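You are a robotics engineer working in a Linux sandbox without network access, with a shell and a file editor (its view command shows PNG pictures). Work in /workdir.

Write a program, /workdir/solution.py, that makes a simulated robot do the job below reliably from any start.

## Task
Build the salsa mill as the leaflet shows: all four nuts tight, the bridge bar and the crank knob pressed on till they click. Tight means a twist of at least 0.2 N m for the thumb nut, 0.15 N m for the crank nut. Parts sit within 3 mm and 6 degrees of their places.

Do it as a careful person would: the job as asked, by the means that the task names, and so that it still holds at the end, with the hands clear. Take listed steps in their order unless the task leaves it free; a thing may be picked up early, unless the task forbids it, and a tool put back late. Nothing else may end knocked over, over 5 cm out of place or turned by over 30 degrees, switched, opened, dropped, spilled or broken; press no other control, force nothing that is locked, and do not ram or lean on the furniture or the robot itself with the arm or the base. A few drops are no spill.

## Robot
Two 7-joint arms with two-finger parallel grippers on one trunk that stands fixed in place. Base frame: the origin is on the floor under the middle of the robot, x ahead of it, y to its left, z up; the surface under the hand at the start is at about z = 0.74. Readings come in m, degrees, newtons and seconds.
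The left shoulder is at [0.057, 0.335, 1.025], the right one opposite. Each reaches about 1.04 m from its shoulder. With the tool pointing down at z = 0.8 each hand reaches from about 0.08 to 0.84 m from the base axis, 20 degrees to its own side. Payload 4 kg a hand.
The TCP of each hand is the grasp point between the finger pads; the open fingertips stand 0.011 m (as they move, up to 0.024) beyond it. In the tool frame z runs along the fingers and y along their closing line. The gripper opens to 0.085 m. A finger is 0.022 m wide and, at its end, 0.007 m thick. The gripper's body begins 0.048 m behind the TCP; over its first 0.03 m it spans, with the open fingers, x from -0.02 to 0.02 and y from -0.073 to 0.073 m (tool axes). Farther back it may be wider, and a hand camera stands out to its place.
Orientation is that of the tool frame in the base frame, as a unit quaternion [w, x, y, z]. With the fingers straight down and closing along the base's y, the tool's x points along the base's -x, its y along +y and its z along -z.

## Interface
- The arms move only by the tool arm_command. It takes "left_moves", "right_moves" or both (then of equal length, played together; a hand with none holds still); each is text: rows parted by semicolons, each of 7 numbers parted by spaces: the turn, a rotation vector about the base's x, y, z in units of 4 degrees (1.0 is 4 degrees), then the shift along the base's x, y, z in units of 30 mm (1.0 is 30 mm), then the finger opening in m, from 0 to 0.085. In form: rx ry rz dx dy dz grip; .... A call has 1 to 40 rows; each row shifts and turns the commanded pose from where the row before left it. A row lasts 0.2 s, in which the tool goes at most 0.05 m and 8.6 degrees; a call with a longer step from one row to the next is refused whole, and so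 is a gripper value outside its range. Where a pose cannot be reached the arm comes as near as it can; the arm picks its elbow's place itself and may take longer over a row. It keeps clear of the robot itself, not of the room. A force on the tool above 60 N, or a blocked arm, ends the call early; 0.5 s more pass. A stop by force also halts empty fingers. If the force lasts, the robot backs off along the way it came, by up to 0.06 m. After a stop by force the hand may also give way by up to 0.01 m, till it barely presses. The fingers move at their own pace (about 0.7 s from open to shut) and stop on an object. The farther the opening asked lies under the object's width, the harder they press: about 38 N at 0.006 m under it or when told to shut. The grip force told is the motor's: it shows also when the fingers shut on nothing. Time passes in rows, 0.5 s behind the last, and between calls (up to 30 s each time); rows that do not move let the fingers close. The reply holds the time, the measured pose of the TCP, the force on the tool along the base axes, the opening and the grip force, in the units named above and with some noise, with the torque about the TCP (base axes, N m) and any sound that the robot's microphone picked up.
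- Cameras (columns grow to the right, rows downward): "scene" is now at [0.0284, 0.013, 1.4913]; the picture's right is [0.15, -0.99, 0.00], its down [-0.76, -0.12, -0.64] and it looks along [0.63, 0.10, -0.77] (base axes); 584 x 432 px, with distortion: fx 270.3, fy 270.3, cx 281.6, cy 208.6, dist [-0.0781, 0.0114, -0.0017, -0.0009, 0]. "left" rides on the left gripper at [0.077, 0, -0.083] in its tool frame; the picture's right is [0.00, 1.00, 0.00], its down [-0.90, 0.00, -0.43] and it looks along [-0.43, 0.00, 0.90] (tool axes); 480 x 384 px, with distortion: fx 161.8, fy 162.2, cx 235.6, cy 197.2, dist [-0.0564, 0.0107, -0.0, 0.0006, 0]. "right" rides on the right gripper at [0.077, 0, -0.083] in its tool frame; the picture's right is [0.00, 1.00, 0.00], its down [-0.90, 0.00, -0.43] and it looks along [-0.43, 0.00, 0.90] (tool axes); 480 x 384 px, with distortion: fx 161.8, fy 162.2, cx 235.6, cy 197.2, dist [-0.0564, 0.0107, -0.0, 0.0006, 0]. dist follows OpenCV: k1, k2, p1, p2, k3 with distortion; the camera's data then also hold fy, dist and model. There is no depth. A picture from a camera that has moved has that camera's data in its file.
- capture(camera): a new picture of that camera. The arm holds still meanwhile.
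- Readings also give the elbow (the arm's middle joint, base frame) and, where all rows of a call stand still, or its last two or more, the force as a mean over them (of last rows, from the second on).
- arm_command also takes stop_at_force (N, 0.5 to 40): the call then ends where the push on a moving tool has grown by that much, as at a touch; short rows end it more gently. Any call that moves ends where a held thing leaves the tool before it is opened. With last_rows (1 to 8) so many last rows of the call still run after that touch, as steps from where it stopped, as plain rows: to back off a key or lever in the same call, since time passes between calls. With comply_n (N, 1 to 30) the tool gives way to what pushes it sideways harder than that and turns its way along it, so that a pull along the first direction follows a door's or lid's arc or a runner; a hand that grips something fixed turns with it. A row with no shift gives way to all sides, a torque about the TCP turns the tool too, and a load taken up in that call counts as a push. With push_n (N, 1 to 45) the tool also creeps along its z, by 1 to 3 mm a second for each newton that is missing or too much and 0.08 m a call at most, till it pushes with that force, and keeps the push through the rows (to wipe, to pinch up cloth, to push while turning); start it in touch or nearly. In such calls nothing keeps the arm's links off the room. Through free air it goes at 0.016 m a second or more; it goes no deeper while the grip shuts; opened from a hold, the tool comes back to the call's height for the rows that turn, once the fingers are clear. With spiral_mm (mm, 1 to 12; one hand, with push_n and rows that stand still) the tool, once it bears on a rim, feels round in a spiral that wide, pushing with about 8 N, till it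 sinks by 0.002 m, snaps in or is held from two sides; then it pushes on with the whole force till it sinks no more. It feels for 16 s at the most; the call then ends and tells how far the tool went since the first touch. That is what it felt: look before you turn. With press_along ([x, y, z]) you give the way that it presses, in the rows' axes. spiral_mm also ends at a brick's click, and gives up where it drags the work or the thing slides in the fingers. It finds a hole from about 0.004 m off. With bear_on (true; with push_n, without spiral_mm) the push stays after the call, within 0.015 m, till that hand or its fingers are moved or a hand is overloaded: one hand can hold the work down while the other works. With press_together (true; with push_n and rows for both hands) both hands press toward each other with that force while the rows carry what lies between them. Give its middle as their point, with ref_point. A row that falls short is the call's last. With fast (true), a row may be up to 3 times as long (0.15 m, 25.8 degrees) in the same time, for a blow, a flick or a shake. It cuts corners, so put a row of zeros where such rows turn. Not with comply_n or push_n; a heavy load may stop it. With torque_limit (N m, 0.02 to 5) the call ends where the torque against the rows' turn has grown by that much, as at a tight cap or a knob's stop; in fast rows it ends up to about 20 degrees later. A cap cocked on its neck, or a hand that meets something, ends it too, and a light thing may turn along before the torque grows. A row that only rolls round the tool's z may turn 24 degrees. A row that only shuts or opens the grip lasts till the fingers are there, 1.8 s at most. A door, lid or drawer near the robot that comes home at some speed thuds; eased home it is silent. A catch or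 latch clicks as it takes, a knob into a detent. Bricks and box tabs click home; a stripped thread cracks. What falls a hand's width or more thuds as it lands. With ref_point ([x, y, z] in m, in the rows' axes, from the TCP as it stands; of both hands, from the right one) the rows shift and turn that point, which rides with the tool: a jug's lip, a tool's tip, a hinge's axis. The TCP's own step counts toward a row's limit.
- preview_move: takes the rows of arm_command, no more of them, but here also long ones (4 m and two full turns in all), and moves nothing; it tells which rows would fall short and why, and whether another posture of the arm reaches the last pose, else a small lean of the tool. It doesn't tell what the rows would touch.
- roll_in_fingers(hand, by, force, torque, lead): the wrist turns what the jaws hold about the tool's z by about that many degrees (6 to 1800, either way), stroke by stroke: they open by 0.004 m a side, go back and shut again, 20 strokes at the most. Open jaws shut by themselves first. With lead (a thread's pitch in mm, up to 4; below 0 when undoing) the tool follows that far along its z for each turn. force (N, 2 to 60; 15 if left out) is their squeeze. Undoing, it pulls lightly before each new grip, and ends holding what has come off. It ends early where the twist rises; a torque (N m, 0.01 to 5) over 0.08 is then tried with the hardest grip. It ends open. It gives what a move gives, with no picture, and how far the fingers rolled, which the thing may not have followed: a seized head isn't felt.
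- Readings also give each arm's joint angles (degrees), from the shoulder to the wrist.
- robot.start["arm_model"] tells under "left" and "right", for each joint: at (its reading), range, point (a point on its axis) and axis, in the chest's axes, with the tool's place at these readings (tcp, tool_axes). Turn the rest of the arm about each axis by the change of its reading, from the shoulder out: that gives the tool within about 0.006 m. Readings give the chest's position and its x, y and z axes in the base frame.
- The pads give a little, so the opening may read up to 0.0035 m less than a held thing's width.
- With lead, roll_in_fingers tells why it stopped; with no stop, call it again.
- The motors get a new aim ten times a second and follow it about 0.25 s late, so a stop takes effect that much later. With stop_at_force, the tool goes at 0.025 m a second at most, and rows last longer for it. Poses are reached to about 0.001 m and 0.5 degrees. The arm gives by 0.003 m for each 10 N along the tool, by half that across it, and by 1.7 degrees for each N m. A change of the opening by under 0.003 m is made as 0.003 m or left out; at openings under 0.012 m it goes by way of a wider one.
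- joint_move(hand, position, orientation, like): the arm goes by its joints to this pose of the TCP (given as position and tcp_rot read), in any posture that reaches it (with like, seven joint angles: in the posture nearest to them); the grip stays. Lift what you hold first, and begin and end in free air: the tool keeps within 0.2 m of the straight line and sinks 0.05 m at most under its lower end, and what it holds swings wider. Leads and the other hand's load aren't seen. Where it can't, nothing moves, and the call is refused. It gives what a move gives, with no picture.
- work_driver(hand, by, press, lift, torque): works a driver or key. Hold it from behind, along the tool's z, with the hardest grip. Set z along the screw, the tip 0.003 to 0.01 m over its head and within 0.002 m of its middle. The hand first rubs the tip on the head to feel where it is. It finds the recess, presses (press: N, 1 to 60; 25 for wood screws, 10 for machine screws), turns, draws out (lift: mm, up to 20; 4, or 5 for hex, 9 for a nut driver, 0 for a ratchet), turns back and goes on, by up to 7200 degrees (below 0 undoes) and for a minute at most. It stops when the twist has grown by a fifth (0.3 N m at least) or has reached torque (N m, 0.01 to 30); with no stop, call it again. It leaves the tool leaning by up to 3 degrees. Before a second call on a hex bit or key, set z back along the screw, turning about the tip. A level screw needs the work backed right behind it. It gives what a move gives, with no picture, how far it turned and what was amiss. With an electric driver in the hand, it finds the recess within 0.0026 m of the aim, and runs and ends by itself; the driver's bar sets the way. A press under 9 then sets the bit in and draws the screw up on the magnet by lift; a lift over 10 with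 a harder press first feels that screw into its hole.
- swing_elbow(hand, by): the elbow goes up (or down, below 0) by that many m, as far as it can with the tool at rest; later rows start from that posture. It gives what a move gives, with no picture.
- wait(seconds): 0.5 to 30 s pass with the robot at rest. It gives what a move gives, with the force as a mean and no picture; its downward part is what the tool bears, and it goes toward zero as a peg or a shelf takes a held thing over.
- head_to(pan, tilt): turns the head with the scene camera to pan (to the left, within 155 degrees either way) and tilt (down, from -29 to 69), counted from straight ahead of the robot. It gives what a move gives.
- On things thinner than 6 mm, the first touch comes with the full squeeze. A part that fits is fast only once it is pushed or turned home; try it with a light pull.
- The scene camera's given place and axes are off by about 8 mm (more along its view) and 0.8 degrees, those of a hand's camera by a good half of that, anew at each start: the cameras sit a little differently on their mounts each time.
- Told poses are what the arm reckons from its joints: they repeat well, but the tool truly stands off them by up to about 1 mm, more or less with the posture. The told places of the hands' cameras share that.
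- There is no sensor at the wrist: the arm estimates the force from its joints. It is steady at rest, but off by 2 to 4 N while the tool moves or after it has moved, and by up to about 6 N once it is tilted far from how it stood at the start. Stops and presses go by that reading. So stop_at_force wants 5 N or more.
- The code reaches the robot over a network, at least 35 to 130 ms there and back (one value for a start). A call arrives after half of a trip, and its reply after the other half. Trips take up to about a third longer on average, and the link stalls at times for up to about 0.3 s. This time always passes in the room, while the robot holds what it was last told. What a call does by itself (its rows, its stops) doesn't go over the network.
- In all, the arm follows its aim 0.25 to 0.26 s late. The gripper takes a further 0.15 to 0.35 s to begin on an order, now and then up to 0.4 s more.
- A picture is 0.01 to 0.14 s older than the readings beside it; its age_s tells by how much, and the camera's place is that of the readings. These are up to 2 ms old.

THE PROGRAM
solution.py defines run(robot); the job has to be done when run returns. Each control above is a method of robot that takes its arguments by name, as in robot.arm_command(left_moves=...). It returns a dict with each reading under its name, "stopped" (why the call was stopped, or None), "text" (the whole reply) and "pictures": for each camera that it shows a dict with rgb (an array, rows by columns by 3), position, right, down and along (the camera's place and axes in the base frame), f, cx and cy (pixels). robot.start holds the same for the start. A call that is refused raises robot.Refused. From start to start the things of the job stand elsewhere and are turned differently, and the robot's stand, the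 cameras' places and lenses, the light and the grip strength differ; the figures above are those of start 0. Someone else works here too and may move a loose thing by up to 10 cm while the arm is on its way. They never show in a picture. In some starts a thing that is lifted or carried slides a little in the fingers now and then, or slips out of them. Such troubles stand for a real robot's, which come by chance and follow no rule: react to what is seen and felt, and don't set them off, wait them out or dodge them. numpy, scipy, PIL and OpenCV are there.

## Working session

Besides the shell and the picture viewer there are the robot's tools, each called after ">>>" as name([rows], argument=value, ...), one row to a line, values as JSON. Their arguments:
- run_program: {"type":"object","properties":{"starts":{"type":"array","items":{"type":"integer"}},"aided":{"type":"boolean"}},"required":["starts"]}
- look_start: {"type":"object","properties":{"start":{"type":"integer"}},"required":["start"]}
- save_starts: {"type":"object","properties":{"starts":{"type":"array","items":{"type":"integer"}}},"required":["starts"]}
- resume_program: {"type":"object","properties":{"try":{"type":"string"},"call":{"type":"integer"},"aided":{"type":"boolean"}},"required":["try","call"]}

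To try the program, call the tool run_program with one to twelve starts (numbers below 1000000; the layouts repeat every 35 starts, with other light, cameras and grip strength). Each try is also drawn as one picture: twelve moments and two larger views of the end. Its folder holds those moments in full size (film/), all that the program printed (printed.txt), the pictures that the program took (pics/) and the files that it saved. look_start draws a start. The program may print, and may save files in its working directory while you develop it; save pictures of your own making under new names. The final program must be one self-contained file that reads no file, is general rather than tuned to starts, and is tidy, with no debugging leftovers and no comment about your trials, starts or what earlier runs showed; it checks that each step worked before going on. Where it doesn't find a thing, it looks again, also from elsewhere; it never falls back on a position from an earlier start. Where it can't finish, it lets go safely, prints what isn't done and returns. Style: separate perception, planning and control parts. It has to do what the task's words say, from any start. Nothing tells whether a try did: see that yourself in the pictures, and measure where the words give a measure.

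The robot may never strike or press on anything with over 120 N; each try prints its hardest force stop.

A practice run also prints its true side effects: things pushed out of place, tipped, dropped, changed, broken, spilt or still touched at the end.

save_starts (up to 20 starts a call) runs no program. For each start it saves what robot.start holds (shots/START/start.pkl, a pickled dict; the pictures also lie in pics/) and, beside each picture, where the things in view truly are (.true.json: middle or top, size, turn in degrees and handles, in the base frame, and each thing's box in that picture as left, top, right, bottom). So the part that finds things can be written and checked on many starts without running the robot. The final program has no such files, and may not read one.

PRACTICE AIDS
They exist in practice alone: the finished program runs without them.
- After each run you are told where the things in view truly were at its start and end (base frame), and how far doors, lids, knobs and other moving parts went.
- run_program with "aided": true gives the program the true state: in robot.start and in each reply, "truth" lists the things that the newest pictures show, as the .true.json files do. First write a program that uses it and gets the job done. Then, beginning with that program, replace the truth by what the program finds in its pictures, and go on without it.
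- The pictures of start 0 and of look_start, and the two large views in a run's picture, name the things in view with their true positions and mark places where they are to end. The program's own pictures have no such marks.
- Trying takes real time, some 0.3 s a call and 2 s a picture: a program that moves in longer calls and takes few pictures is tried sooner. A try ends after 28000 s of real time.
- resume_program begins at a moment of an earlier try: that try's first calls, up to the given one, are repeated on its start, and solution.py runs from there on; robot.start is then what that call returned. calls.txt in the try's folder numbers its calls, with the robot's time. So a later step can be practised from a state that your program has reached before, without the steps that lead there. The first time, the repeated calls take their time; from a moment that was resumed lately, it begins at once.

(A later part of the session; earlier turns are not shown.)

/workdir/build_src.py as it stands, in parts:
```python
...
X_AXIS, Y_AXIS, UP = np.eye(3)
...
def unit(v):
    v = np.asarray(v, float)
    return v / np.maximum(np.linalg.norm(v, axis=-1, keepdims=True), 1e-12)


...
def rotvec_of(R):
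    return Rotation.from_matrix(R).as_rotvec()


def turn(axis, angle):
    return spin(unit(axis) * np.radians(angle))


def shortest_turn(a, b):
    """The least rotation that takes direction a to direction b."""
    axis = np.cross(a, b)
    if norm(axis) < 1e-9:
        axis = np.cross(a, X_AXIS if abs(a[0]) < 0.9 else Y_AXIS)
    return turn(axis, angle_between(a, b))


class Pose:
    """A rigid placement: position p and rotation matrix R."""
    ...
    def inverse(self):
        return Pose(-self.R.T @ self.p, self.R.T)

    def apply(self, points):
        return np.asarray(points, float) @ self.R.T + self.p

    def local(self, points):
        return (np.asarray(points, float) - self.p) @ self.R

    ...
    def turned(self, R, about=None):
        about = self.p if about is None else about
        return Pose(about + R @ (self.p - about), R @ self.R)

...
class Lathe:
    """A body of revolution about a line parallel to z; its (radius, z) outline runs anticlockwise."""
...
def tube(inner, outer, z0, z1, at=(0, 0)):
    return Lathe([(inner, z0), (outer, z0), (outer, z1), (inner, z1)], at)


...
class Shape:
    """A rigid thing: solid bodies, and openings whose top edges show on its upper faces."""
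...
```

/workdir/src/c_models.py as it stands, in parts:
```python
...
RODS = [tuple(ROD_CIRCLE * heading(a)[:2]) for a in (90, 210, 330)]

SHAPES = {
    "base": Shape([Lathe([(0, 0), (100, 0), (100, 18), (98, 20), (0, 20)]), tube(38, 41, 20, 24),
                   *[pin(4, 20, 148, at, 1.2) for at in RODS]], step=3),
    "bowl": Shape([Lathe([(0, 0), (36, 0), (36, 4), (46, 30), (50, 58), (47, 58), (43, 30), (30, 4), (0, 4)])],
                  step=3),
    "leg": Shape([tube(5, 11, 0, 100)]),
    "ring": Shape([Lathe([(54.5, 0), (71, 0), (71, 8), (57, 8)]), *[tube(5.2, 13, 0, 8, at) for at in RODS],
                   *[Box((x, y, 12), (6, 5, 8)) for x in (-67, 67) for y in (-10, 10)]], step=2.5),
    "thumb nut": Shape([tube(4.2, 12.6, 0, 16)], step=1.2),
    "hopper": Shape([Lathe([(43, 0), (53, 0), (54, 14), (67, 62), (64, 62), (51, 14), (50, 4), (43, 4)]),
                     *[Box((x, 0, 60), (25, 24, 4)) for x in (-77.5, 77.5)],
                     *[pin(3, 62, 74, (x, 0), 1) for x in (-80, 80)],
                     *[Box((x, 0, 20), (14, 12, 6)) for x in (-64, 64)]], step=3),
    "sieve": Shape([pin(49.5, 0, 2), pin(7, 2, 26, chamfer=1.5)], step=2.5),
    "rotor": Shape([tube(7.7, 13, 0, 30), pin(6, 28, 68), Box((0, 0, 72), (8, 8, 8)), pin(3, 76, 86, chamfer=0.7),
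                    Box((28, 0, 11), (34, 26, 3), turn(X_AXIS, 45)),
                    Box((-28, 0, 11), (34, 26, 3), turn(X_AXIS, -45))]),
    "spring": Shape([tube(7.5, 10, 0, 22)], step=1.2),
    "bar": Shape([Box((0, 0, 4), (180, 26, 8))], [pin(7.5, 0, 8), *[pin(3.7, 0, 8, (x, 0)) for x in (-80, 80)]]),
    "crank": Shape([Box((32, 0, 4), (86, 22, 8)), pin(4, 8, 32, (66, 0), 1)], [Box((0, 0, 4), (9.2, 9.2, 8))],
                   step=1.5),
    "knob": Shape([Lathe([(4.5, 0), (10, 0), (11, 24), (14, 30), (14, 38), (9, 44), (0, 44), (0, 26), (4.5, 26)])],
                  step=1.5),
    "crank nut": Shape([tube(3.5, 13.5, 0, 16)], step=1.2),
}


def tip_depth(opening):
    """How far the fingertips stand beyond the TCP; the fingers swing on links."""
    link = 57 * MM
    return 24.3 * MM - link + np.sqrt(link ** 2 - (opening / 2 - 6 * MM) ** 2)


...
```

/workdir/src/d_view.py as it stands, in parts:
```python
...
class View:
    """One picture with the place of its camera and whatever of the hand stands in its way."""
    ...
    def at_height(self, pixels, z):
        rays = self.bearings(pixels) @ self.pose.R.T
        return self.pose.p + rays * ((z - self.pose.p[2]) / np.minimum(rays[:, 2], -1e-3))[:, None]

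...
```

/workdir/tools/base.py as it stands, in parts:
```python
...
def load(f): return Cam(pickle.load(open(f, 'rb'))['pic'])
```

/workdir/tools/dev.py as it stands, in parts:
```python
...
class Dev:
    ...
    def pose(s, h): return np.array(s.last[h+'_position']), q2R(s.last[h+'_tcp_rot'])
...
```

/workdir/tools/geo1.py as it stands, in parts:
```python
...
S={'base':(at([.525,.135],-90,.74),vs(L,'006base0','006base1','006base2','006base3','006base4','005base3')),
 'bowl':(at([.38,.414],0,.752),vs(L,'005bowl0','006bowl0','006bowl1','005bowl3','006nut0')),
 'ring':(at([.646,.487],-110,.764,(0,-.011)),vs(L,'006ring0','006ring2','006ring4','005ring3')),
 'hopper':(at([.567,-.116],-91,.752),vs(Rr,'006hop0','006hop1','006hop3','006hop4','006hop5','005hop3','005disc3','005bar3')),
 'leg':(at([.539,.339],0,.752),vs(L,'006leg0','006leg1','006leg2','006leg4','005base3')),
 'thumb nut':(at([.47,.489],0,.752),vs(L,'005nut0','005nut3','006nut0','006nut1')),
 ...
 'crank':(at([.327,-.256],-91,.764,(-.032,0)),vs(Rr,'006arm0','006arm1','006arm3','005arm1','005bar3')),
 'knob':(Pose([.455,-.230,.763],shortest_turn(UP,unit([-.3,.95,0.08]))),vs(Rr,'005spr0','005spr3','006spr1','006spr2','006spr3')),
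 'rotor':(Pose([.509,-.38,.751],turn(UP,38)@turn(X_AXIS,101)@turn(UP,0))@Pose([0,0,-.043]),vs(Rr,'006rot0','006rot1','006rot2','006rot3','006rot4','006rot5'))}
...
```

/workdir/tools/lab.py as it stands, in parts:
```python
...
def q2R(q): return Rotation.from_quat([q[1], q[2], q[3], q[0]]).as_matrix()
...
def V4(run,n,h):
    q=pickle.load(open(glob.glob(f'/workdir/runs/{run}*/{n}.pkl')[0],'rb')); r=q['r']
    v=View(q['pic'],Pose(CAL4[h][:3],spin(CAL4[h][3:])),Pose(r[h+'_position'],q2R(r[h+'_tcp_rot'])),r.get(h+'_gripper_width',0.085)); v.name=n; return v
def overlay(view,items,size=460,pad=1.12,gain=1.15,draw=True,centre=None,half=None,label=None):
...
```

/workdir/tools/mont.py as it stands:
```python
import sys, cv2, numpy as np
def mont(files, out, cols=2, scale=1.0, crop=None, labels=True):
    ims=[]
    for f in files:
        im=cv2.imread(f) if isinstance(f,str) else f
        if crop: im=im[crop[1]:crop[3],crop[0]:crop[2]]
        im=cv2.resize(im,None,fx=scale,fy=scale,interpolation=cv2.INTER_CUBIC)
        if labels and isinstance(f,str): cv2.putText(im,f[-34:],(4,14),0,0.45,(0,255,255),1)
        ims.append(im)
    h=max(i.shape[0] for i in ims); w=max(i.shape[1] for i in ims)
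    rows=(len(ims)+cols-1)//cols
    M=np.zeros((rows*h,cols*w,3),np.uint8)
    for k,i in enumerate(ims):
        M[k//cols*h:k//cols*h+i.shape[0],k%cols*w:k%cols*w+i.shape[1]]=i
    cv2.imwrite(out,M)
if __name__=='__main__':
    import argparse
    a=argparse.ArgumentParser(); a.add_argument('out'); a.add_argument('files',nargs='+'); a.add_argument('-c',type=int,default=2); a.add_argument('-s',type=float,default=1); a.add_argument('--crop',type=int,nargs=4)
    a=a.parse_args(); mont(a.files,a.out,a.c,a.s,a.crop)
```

View /workdir/view/m.png

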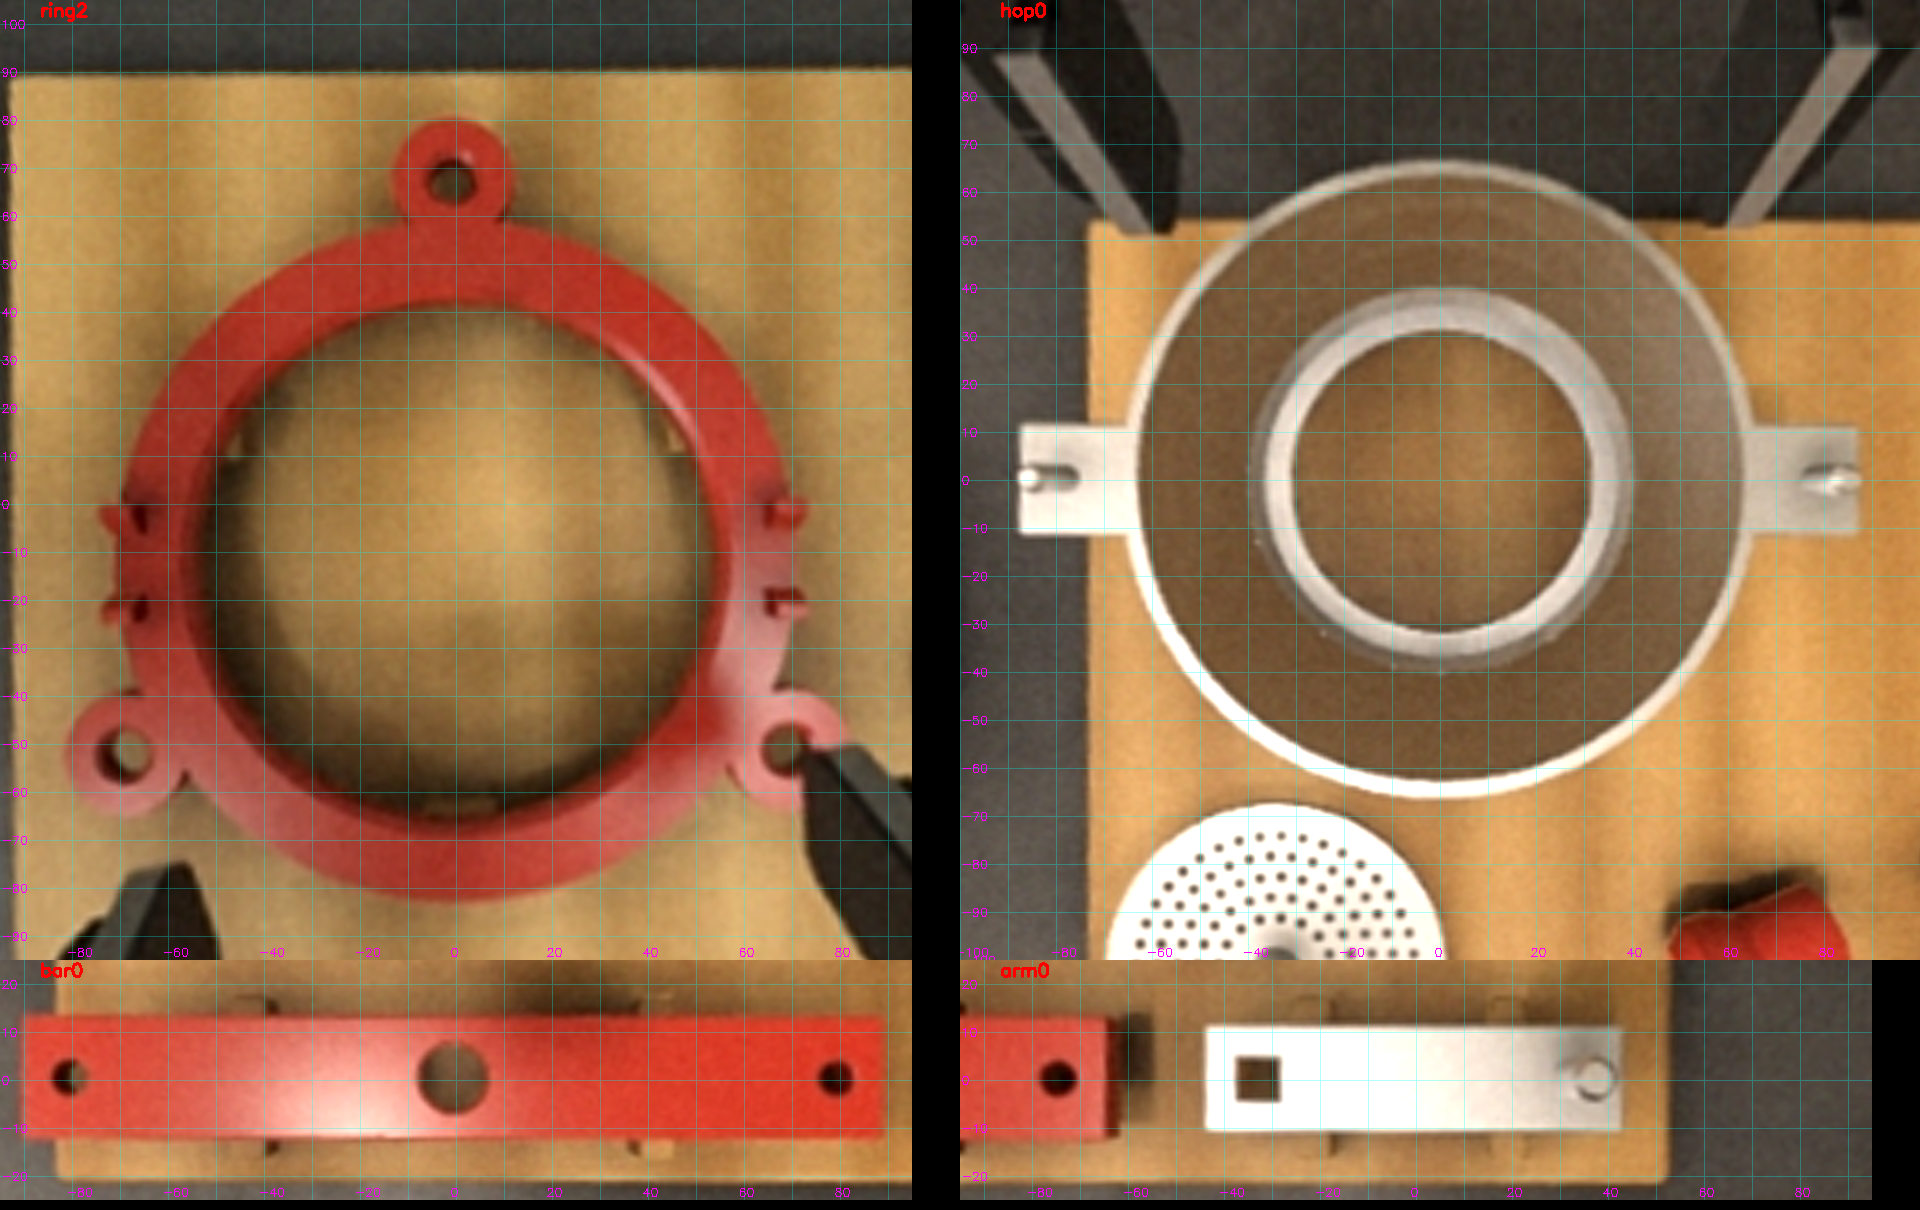

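```bash
cd /workdir/tools; rm -f ../view/m.png; python3 - <<'EOF'
from lab import *
for h in ('left','right'):
    A=[]
    for s in range(20):
        st=pickle.load(open(f'/workdir/shots/{s}/start.pkl','rb')); v=View(st['pictures'][h])
        m=st['arm_model'][h]
        T=Pose(st[h+'_position'],q2R(st[h+'_tcp_rot'])).inverse()@v.told
        A.append(np.r_[T.p*1e3,np.degrees(rotvec_of(T.R@np.array([[0,1,0],[-1,0,0],[0,0,1.]])))])
    print(h,np.mean(A,0),np.std(A,0))
EOF
python3 - <<'EOF'
import re
s=open('/workdir/tools/lab.py').read()
s=s.replace("Pose(r[h+'_position'],q2R(r[h+'_tcp_rot'])),r.get","View(q['pic']).told@Pose([.077,0,-.083],turn(Y_AXIS,-25.5)@turn(UP,90)).inverse(),r.get")
open('/workdir/tools/lab.py','w').write(s)
EOF
python3 geo1.py base:25 bowl:34 hopper:34567 ring:3 sieve:34
```

```text
left [ 76.6622  -0.0648 -82.6556  -0.0223 -25.4969  -0.0128] [1.0002 0.8148 0.2246 0.0599 0.0565 0.0502]
right [ 76.8999   0.0543 -83.6012  -0.0221 -25.476   -0.0153] [0.2127 0.2073 0.1242 0.0664 0.0586 0.0605]
base score 0.68 d mm [-0.5  2.1  0.7] p [0.5245 0.1371 0.7407] yaw -89.7 tilt 0.1
    100,0->(99.8,3.6|0.77) 100,18->(99.6,18.6|0.76) 98,20->(99.6,18.6|0.76)Traceback (most recent call last):
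  File "/workdir/tools/geo1.py", line 28, in <module>
    if isinstance(b,Lathe): print('   ',' '.join(f'{r*1e3:g},{z*1e3:g}->'+fit_circle(v,s,q,r*1e3,z*1e3,b.at[:2]*1e3) for r,z in b.outline if r>0 and not(z==0 and r<b.outline[1,0])))
                                        ~~~~~~~~^^^^^^^^^^^^^^^^^^^^^^^^^^^^^^^^^^^^^^^^^^^^^^^^^^^^^^^^^^^^^^^^^^^^^^^^^^^^^^^^^^^^^^^^^^^^^^^^^^^^^^^^^^^^^^^^^^^^^^^^^^^^^^^^^^^^
  File "/workdir/tools/geo1.py", line 28, in <genexpr>
    if isinstance(b,Lathe): print('   ',' '.join(f'{r*1e3:g},{z*1e3:g}->'+fit_circle(v,s,q,r*1e3,z*1e3,b.at[:2]*1e3) for r,z in b.outline if r>0 and not(z==0 and r<b.outline[1,0])))
                                                                          ~~~~~~~~~~^^^^^^^^^^^^^^^^^^^^^^^^^^^^^^^^
  File "/workdir/tools/lab.py", line 37, in fit_circle
    o=pose.local(e.points)-[at[0]*MM,at[1]*MM,0]; o[:,2]=0; o=unit(o)@pose.R.T
                 ^^^^^^^^
AttributeError: 'Edges' object has no attribute 'points'
```

View /workdir/view/m.png

```text
The path /workdir/view/m.png does not exist. Please provide a valid path.
```

```bash
cd /workdir/tools; python3 - <<'EOF'
from lab import *
def fk(m,q,chest):
    T=Pose()
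    for a,p,x,x0 in zip(m['axis'],m['point'],q,m['at']):
        T=T@Pose().turned(turn(a,x-x0),np.array(p))
    return chest@T@Pose(m['tcp'],np.array(m['tool_axes']).T)
for s in range(12):
    st=pickle.load(open(f'/workdir/shots/{s}/start.pkl','rb')); o=[]
    for h in ('left','right'):
        v=View(st['pictures'][h]); tool=Pose(st[h+'_position'],q2R(st[h+'_tcp_rot']))
        T=tool.inverse()@v.told
        o+=[(T.p*1e3).round(1),st[h+'_joint angles'][6],((np.array(st['arm_model'][h]['tcp'])+st['chest position']-tool.p)*1e3).round(1)]
    print(s,*o)
for n in ['base0','base1','base2','base3','base4','ring0','ring2','leg0','leg1','leg2','leg3','g0','g1','g2','g5','hop0','hop1','hop2','hop3','hop4','own0','own1','own2','own4','own5','own8','own9']:
    q=pickle.load(open(f'/workdir/runs/006_start4/{n}.pkl','rb')); r=q['r']; h='right' if n[:3] in('hop','own') else 'left'
    tool=Pose(r[h+'_position'],q2R(r[h+'_tcp_rot'])); v=View(q['pic']); T=tool.inverse()@v.told
    print(n,(T.p*1e3).round(1),'world',((v.told.p-tool.apply([.077,0,-.083]))*1e3).round(1),tool.p,r[h+'_joint angles'][6])
EOF
```

```text
0 [ 77.   -1.3 -82.7] 158.5 [ 0.  -0.1  0.2] [ 76.8   0.3 -83.5] 142.3 [0.  0.2 0.1]
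1 [ 75.9   0.8 -82.7] 151.9 [ 0.2  0.4 -0.1] [ 77.1  -0.1 -83.7] 143.3 [0.1 0.3 0.1]
2 [ 75.7   0.1 -82.6] -152.5 [-0.2 -0.1 -0.2] [ 77.1   0.3 -83.4] 140.0 [ 0.1 -0.   0. ]
3 [ 77.6  -0.3 -82.7] 147.8 [-0.1  0.1  0.1] [ 76.8  -0.2 -83.6] 139.8 [-0.3  0.1  0.3]
4 [ 76.6   1.4 -82.6] 141.4 [ 0.3 -0.1 -0.1] [ 77.1  -0.4 -83.7] 141.0 [ 0.1  0.1 -0. ]
5 [ 76.4   0.7 -82.6] 154.6 [-0.1  0.2 -0.3] [ 76.8   0.3 -83.5] 139.8 [ 0.1  0.2 -0.2]
6 [ 75.4  -0.1 -83.1] -138.7 [ 0.1 -0.1  0.3] [ 76.8  -0.1 -83.6] 134.6 [ 0.4 -0.3  0.1]
7 [ 75.6  -0.9 -82.8] 163.6 [ 0.  -0.3  0. ] [ 76.8   0.2 -83.9] 143.4 [-0.1 -0.2  0. ]
8 [ 78.2   1.7 -81.9] -152.5 [0.1 0.  0.1] [ 77.   -0.2 -83.6] 141.2 [ 0.1 -0.1 -0.1]
9 [ 76.   -0.3 -82.6] -151.2 [ 0.3 -0.1  0.1] [ 77.    0.3 -83.8] 140.8 [0.1 0.  0.2]
10 [ 78.4  -0.2 -82.6] 143.0 [-0.2  0.1 -0.1] [ 76.8  -0.2 -83.4] 140.7 [-0.2  0.  -0.2]
11 [ 75.9   0.8 -82.9] 159.3 [0.2 0.  0.1] [ 77.4   0.2 -83.7] 145.2 [-0.1  0.3  0.1]
base0 [ 75.7   2.  -82.9] world [ 0.5  2.4 -0.2] [0.5442 0.1437 0.9345] 108.3
base1 [ 75.6  -0.  -82.6] world [ 0.   1.4 -0.5] [0.5256 0.1663 0.9308] 51.2
base2 [ 76.9  -1.5 -83. ] world [ 0.2  1.5 -0. ] [0.4652 0.1447 0.9188] -41.9
base3 [ 78.3  -0.2 -82.2] world [ 0.3  1.3 -0.7] [0.5147 0.1061 0.9315] -102.5
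base4 [ 77.8   1.1 -83.2] world [ 0.1  1.3 -0.1] [0.4907 0.1631 0.946 ] -132.7
ring0 [ 76.5   1.7 -82.7] world [-0.1  1.8 -0.3] [0.676  0.4977 0.8524] 153.2
ring2 [ 76.8  -1.6 -82.8] world [ 0.2  1.6 -0.2] [0.5895 0.4956 0.8363] 22.7
leg0 [ 76.3   1.3 -82.7] world [ 0.3  1.4 -0.3] [0.5744 0.3514 0.8945] 121.1
leg1 [ 75.2  -0.1 -82.6] world [ 0.1  1.7 -0.5] [0.5392 0.3837 0.89  ] 63.4
leg2 [ 76.6  -1.5 -82.7] world [-0.   1.6 -0.4] [0.4852 0.3496 0.8774] -16.5
leg3 [ 78.4  -0.4 -82.3] world [ 0.1  1.5 -0.6] [0.524  0.2975 0.8903] -92.1
g0 [ 77.8  -0.  -83.9] world [-0.   1.2 -0.4] [0.4504 0.1302 1.0504] -51.1
g1 [ 77.8   0.2 -83.9] world [ 0.2  1.2 -0.4] [0.4503 0.1302 1.0504] -51.1
g2 [ 77.8   0.2 -83.9] world [ 0.2  1.2 -0.4] [0.4503 0.1302 1.0504] -51.1
g5 [ 77.9   0.2 -84. ] world [ 0.2  1.3 -0.4] [0.4503 0.1302 1.0504] -51.1
hop0 [ 77.2  -0.3 -84. ] world [ 0.1 -0.3  1. ] [ 0.6182 -0.1157  0.8588] 147.7
hop1 [ 76.7  -0.2 -83.5] world [-0.1 -0.3  0.5] [ 0.5745 -0.1533  0.8673] 71.5
hop2 [ 76.7   0.1 -83.8] world [-0.4 -0.2  0.7] [ 0.5252 -0.1309  0.8629] -4.7
hop3 [ 77.2   0.3 -83.6] world [-0.2 -0.3  0.7] [ 0.5529 -0.0806  0.8664] -87.0
hop4 [ 77.1   0.1 -83.7] world [-0.3 -0.2  0.6] [ 0.5574 -0.1327  0.8914] -92.0
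own0 [ 76.5  -0.  -83.6] world [-0.  -0.5  0.6] [ 0.4497 -0.1     0.9693] 41.7
own1 [ 76.5   0.1 -83.7] world [ 0.1 -0.5  0.7] [ 0.4496 -0.1     0.9692] 41.7
own2 [ 76.5   0.1 -83.7] world [ 0.1 -0.5  0.7] [ 0.4496 -0.1     0.9692] 41.7
own4 [ 76.7  -0.1 -83.6] world [-0.3  0.1  0.6] [ 0.4502 -0.1005  0.9707] -37.8
own5 [ 76.5  -0.2 -83.8] world [-0.5  0.2  0.8] [ 0.4502 -0.1006  0.9707] -37.8
own8 [ 77.    0.3 -83.7] world [-0.3 -0.   0.7] [ 0.4502 -0.1004  0.9695] -119.0
own9 [ 77.    0.3 -83.7] world [-0.3 -0.   0.7] [ 0.4502 -0.1004  0.9695] -119.0
```

```bash
cd /workdir/tools; python3 - <<'EOF'
s=open('/workdir/tools/lab.py').read()
s=s.replace("r=q['r']\n","r=q['r']; q['pic']['position']=q['pic']['position']-np.array({'left':(.2,1.5,-.4),'right':(-.2,-.3,.7)}[h])*1e-3\n")
s=s.replace("        o=pose.local(e.points)","        if e.count<10: return '(-)'\n        o=pose.local(e.points)")
open('/workdir/tools/lab.py','w').write(s)
EOF
python3 geo1.py base:25 bowl:34 hopper:34567 ring:3 sieve:34
```

```text
base score 0.67 d mm [-0.6  0.6  0.8] p [0.5244 0.1356 0.7408] yaw -89.7 tilt 0.1
    100,0->(99.8,3.8|0.77) 100,18->(99.6,18.8|0.76) 98,20->(99.6,18.8|0.76)
    38,20->(42.4,20.9|0.57) 41,20->(42.5,21.2|0.63) 41,24->(39.0,28.2|0.62) 38,24->(39.6,22.8|0.58)
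bowl score 0.56 d mm [-0.8 -0.3 -0.1] p [0.3792 0.4137 0.7519] yaw -0.0 tilt 0.0
    36,0->(50.0,30.8|0.65) 36,4->(49.8,30.3|0.64) 46,30->(50.1,31.4|0.65) 50,58->(50.1,57.7|0.72) 47,58->(46.3,58.4|0.55) 43,30->(47.2,29.3|0.10) 30,4->(30.9,6.9|0.45)
hopper score 0.50 d mm [ 0.5  0.3 -0.3] p [ 0.5675 -0.1157  0.7517] yaw -91.1 tilt 0.0
    53,0->(54.3,4.8|0.50) 54,14->(54.3,19.5|0.61) 67,62->(67.9,60.0|0.69) 64,62->(64.6,60.0|0.71) 51,14->(51.1,3.2|0.62) 50,4->(51.4,3.1|0.66) 43,4->(43.7,4.1|0.78)
ring score 0.53 d mm [-0.6 -0.9  0.6] p [0.635  0.4898 0.7646] yaw -109.6 tilt 0.0
    71,0->(70.3,-1.8|0.76) 71,8->(71.1,8.0|0.65) 57,8->(55.2,5.6|0.64)
    13,0->(-) 13,8->(12.4,8.1|0.57) 5.2,8->(4.7,6.8|0.70)
sieve score 0.73 d mm [ 0.1 -0.1  0.2] p [ 0.4241 -0.0651  0.7522] yaw -0.0 tilt 0.0
    49.5,0->(49.2,2.9|0.74) 49.5,2->(49.2,2.9|0.74)
    7,2->(7.7,3.1|0.57) 7,24.5->(8.0,24.0|0.67) 5.5,26->(7.9,24.0|0.67)
```

View /workdir/view/m.png

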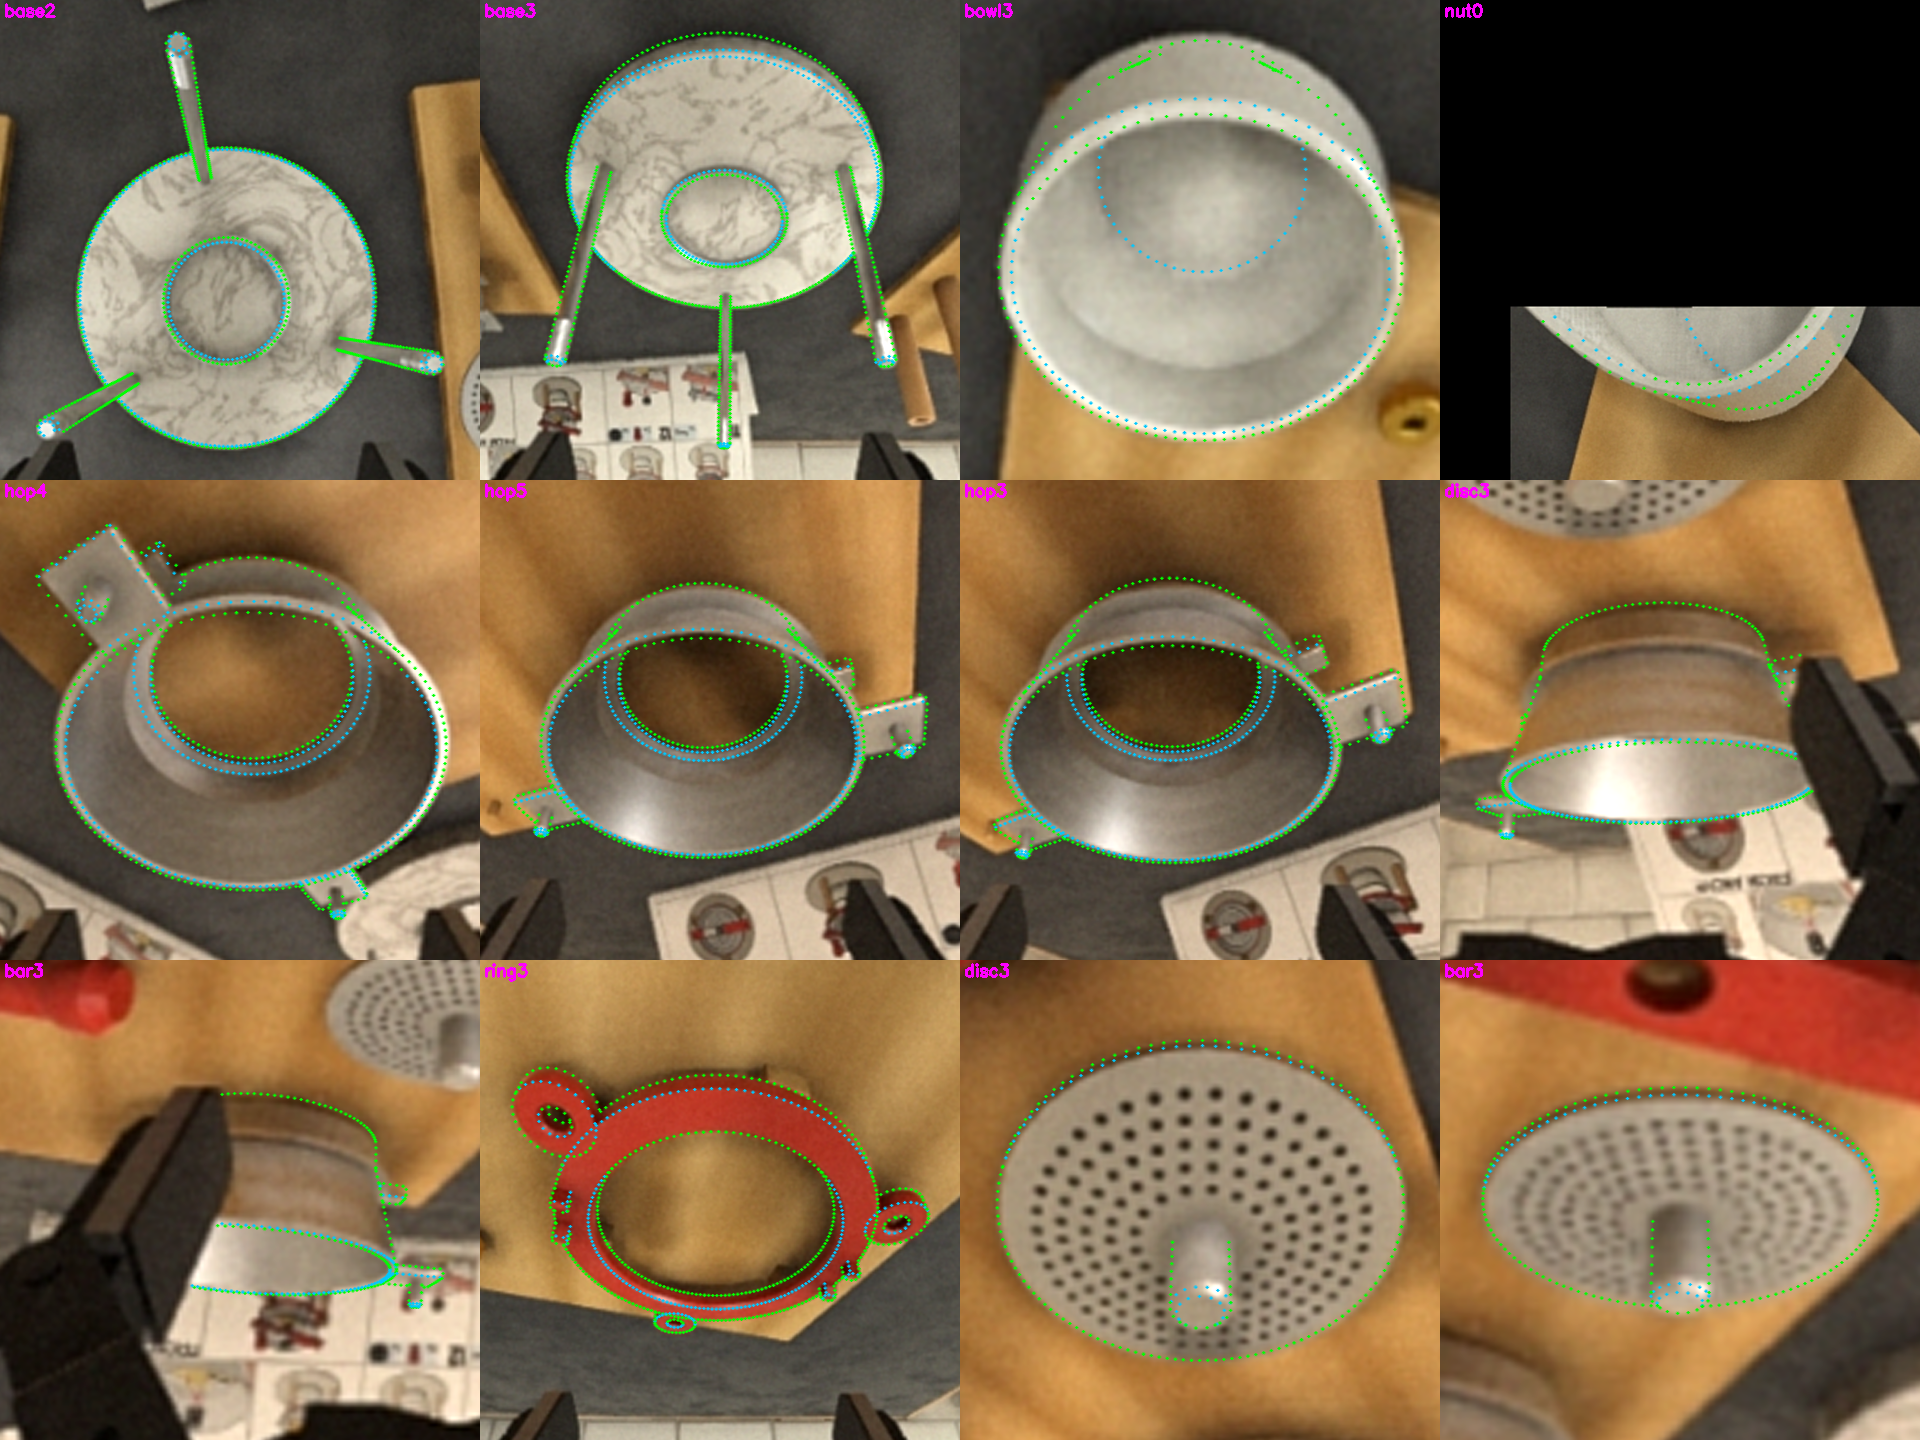

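```bash
cd /workdir/tools; rm -f ../view/m.png; python3 - <<'EOF'
s=open('/workdir/src/c_models.py').read()
a=s.index('SHAPES = {'); b=s.index('def tip_depth')
s=s[:a]+'''SHAPES = {
    "base": Shape([Lathe([(0, 0), (97, 0), (100, 3.5), (100, 19.5), (0, 19.5)]), tube(39.3, 42.5, 19.5, 23.5),
                   *[pin(4, 19.5, 148, at, 1.2) for at in RODS]], step=3),
    "bowl": Shape([Lathe([(0, 0), (36, 0), (50, 30), (50, 58), (46.4, 58), (46.4, 30), (31, 6), (0, 6)])], step=3),
    "leg": Shape([tube(5, 11, 0, 100)]),
    "ring": Shape([Lathe([(55, 0), (71, 0), (71, 8), (57, 8), (55, 6)]), *[tube(5, 12.6, 0, 8, at) for at in RODS],
                   *[Box((x, y, 12), (6, 5, 8)) for x in (-67, 67) for y in (-10, 10)]], step=2.5),
    "thumb nut": Shape([tube(4.2, 12.6, 0, 16)], step=1.2),
    "hopper": Shape([Lathe([(43.6, 0), (52, 0), (54, 3), (54, 18), (60, 18), (60, 21), (57, 23), (67.6, 60),
                            (64.5, 60), (51.2, 20), (51.2, 4), (43.6, 4)]),
                     *[Box((x, 0, 58), (25, 24, 4)) for x in (-77.5, 77.5)],
                     *[pin(3.2, 60, 74, (x, 0), 1) for x in (-80, 80)],
                     *[Box((x, 0, 21), (14, 11, 6)) for x in (-63, 63)]], step=3),
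    "sieve": Shape([pin(49.3, 0, 3), pin(7.7, 3, 26, chamfer=1.5)], step=2.5),
    "rotor": Shape([tube(8.5, 13, 0, 30), pin(6, 28, 68), Box((0, 0, 72), (8, 8, 8)), pin(3, 76, 86, chamfer=0.7),
                    Box((28, 0, 11), (34, 26, 3), turn(X_AXIS, 45)),
                    Box((-28, 0, 11), (34, 26, 3), turn(X_AXIS, -45))]),
    "spring": Shape([tube(7.5, 10, 0, 22)], step=1.2),
    "bar": Shape([Box((0, 0, 4), (180, 26, 8))], [pin(7.5, 0, 8), *[pin(3.7, 0, 8, (x, 0)) for x in (-80, 80)]]),
    "crank": Shape([Box((32, 0, 4), (86, 22, 8)), pin(4, 8, 32, (66, 0), 1)], [Box((0, 0, 4), (9.2, 9.2, 8))],
                   step=1.5),
    "knob": Shape([Lathe([(4.5, 0), (10, 0), (11, 24), (14, 30), (14, 38), (9, 44), (0, 44), (0, 26), (4.5, 26)])],
                  step=1.5),
    "crank nut": Shape([tube(3.5, 13.5, 0, 16)], step=1.2),
}


'''+s[b:]
open('/workdir/src/c_models.py','w').write(s)
g=open('geo1.py').read()
g=g.replace("Pose([.455,-.230,.763],shortest_turn(UP,unit([-.3,.95,0.08])))","Pose([.461,-.262,.763],shortest_turn(UP,unit([-.3,.95,0.08])))")
open('geo1.py','w').write(g)
from geo1 import *
v=S['knob'][1][0]
f=lambda x,y:(334-(x-1440)/2.4,259-y/2.4)
print(v.at_height([f(1650,140),f(1525,175)],0.764))
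v=S['rotor'][1][0]; v=V4('005','rot0','right')
f=lambda x,y:(334-(x-480)/2.4,259-y/2.4)
print(v.at_height([f(625,300),f(805,153)],0.752))
EOF
python3 geo1.py leg:13 'thumb nut':01 spring:1 'crank nut':01 crank:34 rotor:025
```

```text
[[ 0.4406 -0.2236  0.764 ]
 [ 0.4276 -0.1768  0.764 ]]
[[ 0.4818 -0.3461  0.752 ]
 [ 0.5341 -0.4115  0.752 ]]
leg score 0.55 d mm [-1.2  0.3  0.1] p [0.5378 0.3393 0.7521] yaw -0.0 tilt 0.0
    11,0->(10.1,2.3|0.77) 11,100->(10.7,101.5|0.62) 5,100->(4.5,100.5|0.69)
thumb nut score 0.49 d mm [-0.5 -0.4 -0. ] p [0.4695 0.4886 0.752 ] yaw 0.0 tilt 0.0
    12.6,0->(-) 12.6,16->(12.4,15.7|0.57) 4.2,16->(4.4,16.2|0.65)
spring score 0.54 d mm [ 0.3  0.3 -0.2] p [ 0.4103 -0.2647  0.7518] yaw -0.0 tilt 0.0
    10,0->(8.1,-0.0|0.61) 10,22->(7.5,21.4|0.70) 7.5,22->(7.5,21.4|0.71)
crank nut score 0.53 d mm [ 0.2  1.1 -0.2] p [ 0.3722 -0.2159  0.7518] yaw -0.0 tilt 0.0
    13.5,0->(-) 13.5,16->(13.1,15.5|0.64) 3.5,16->(3.7,15.6|0.67)
crank score 0.72 d mm [0.8 1.  0.5] p [ 0.3284 -0.223   0.7645] yaw -91.1 tilt 0.0
    4,8->(-) 4,31->(-) 3,32->(-)
rotor score 0.52 d mm [-0.4  0.2 -1.1] p [ 0.4827 -0.3466  0.7581] yaw 45.6 tilt 100.7
    13,0->(11.5,-0.2|0.67) 13,30->(13.3,30.4|0.66) 8.5,30->(-)
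    6,28->(-) 6,68->(6.0,66.2|0.58)
```

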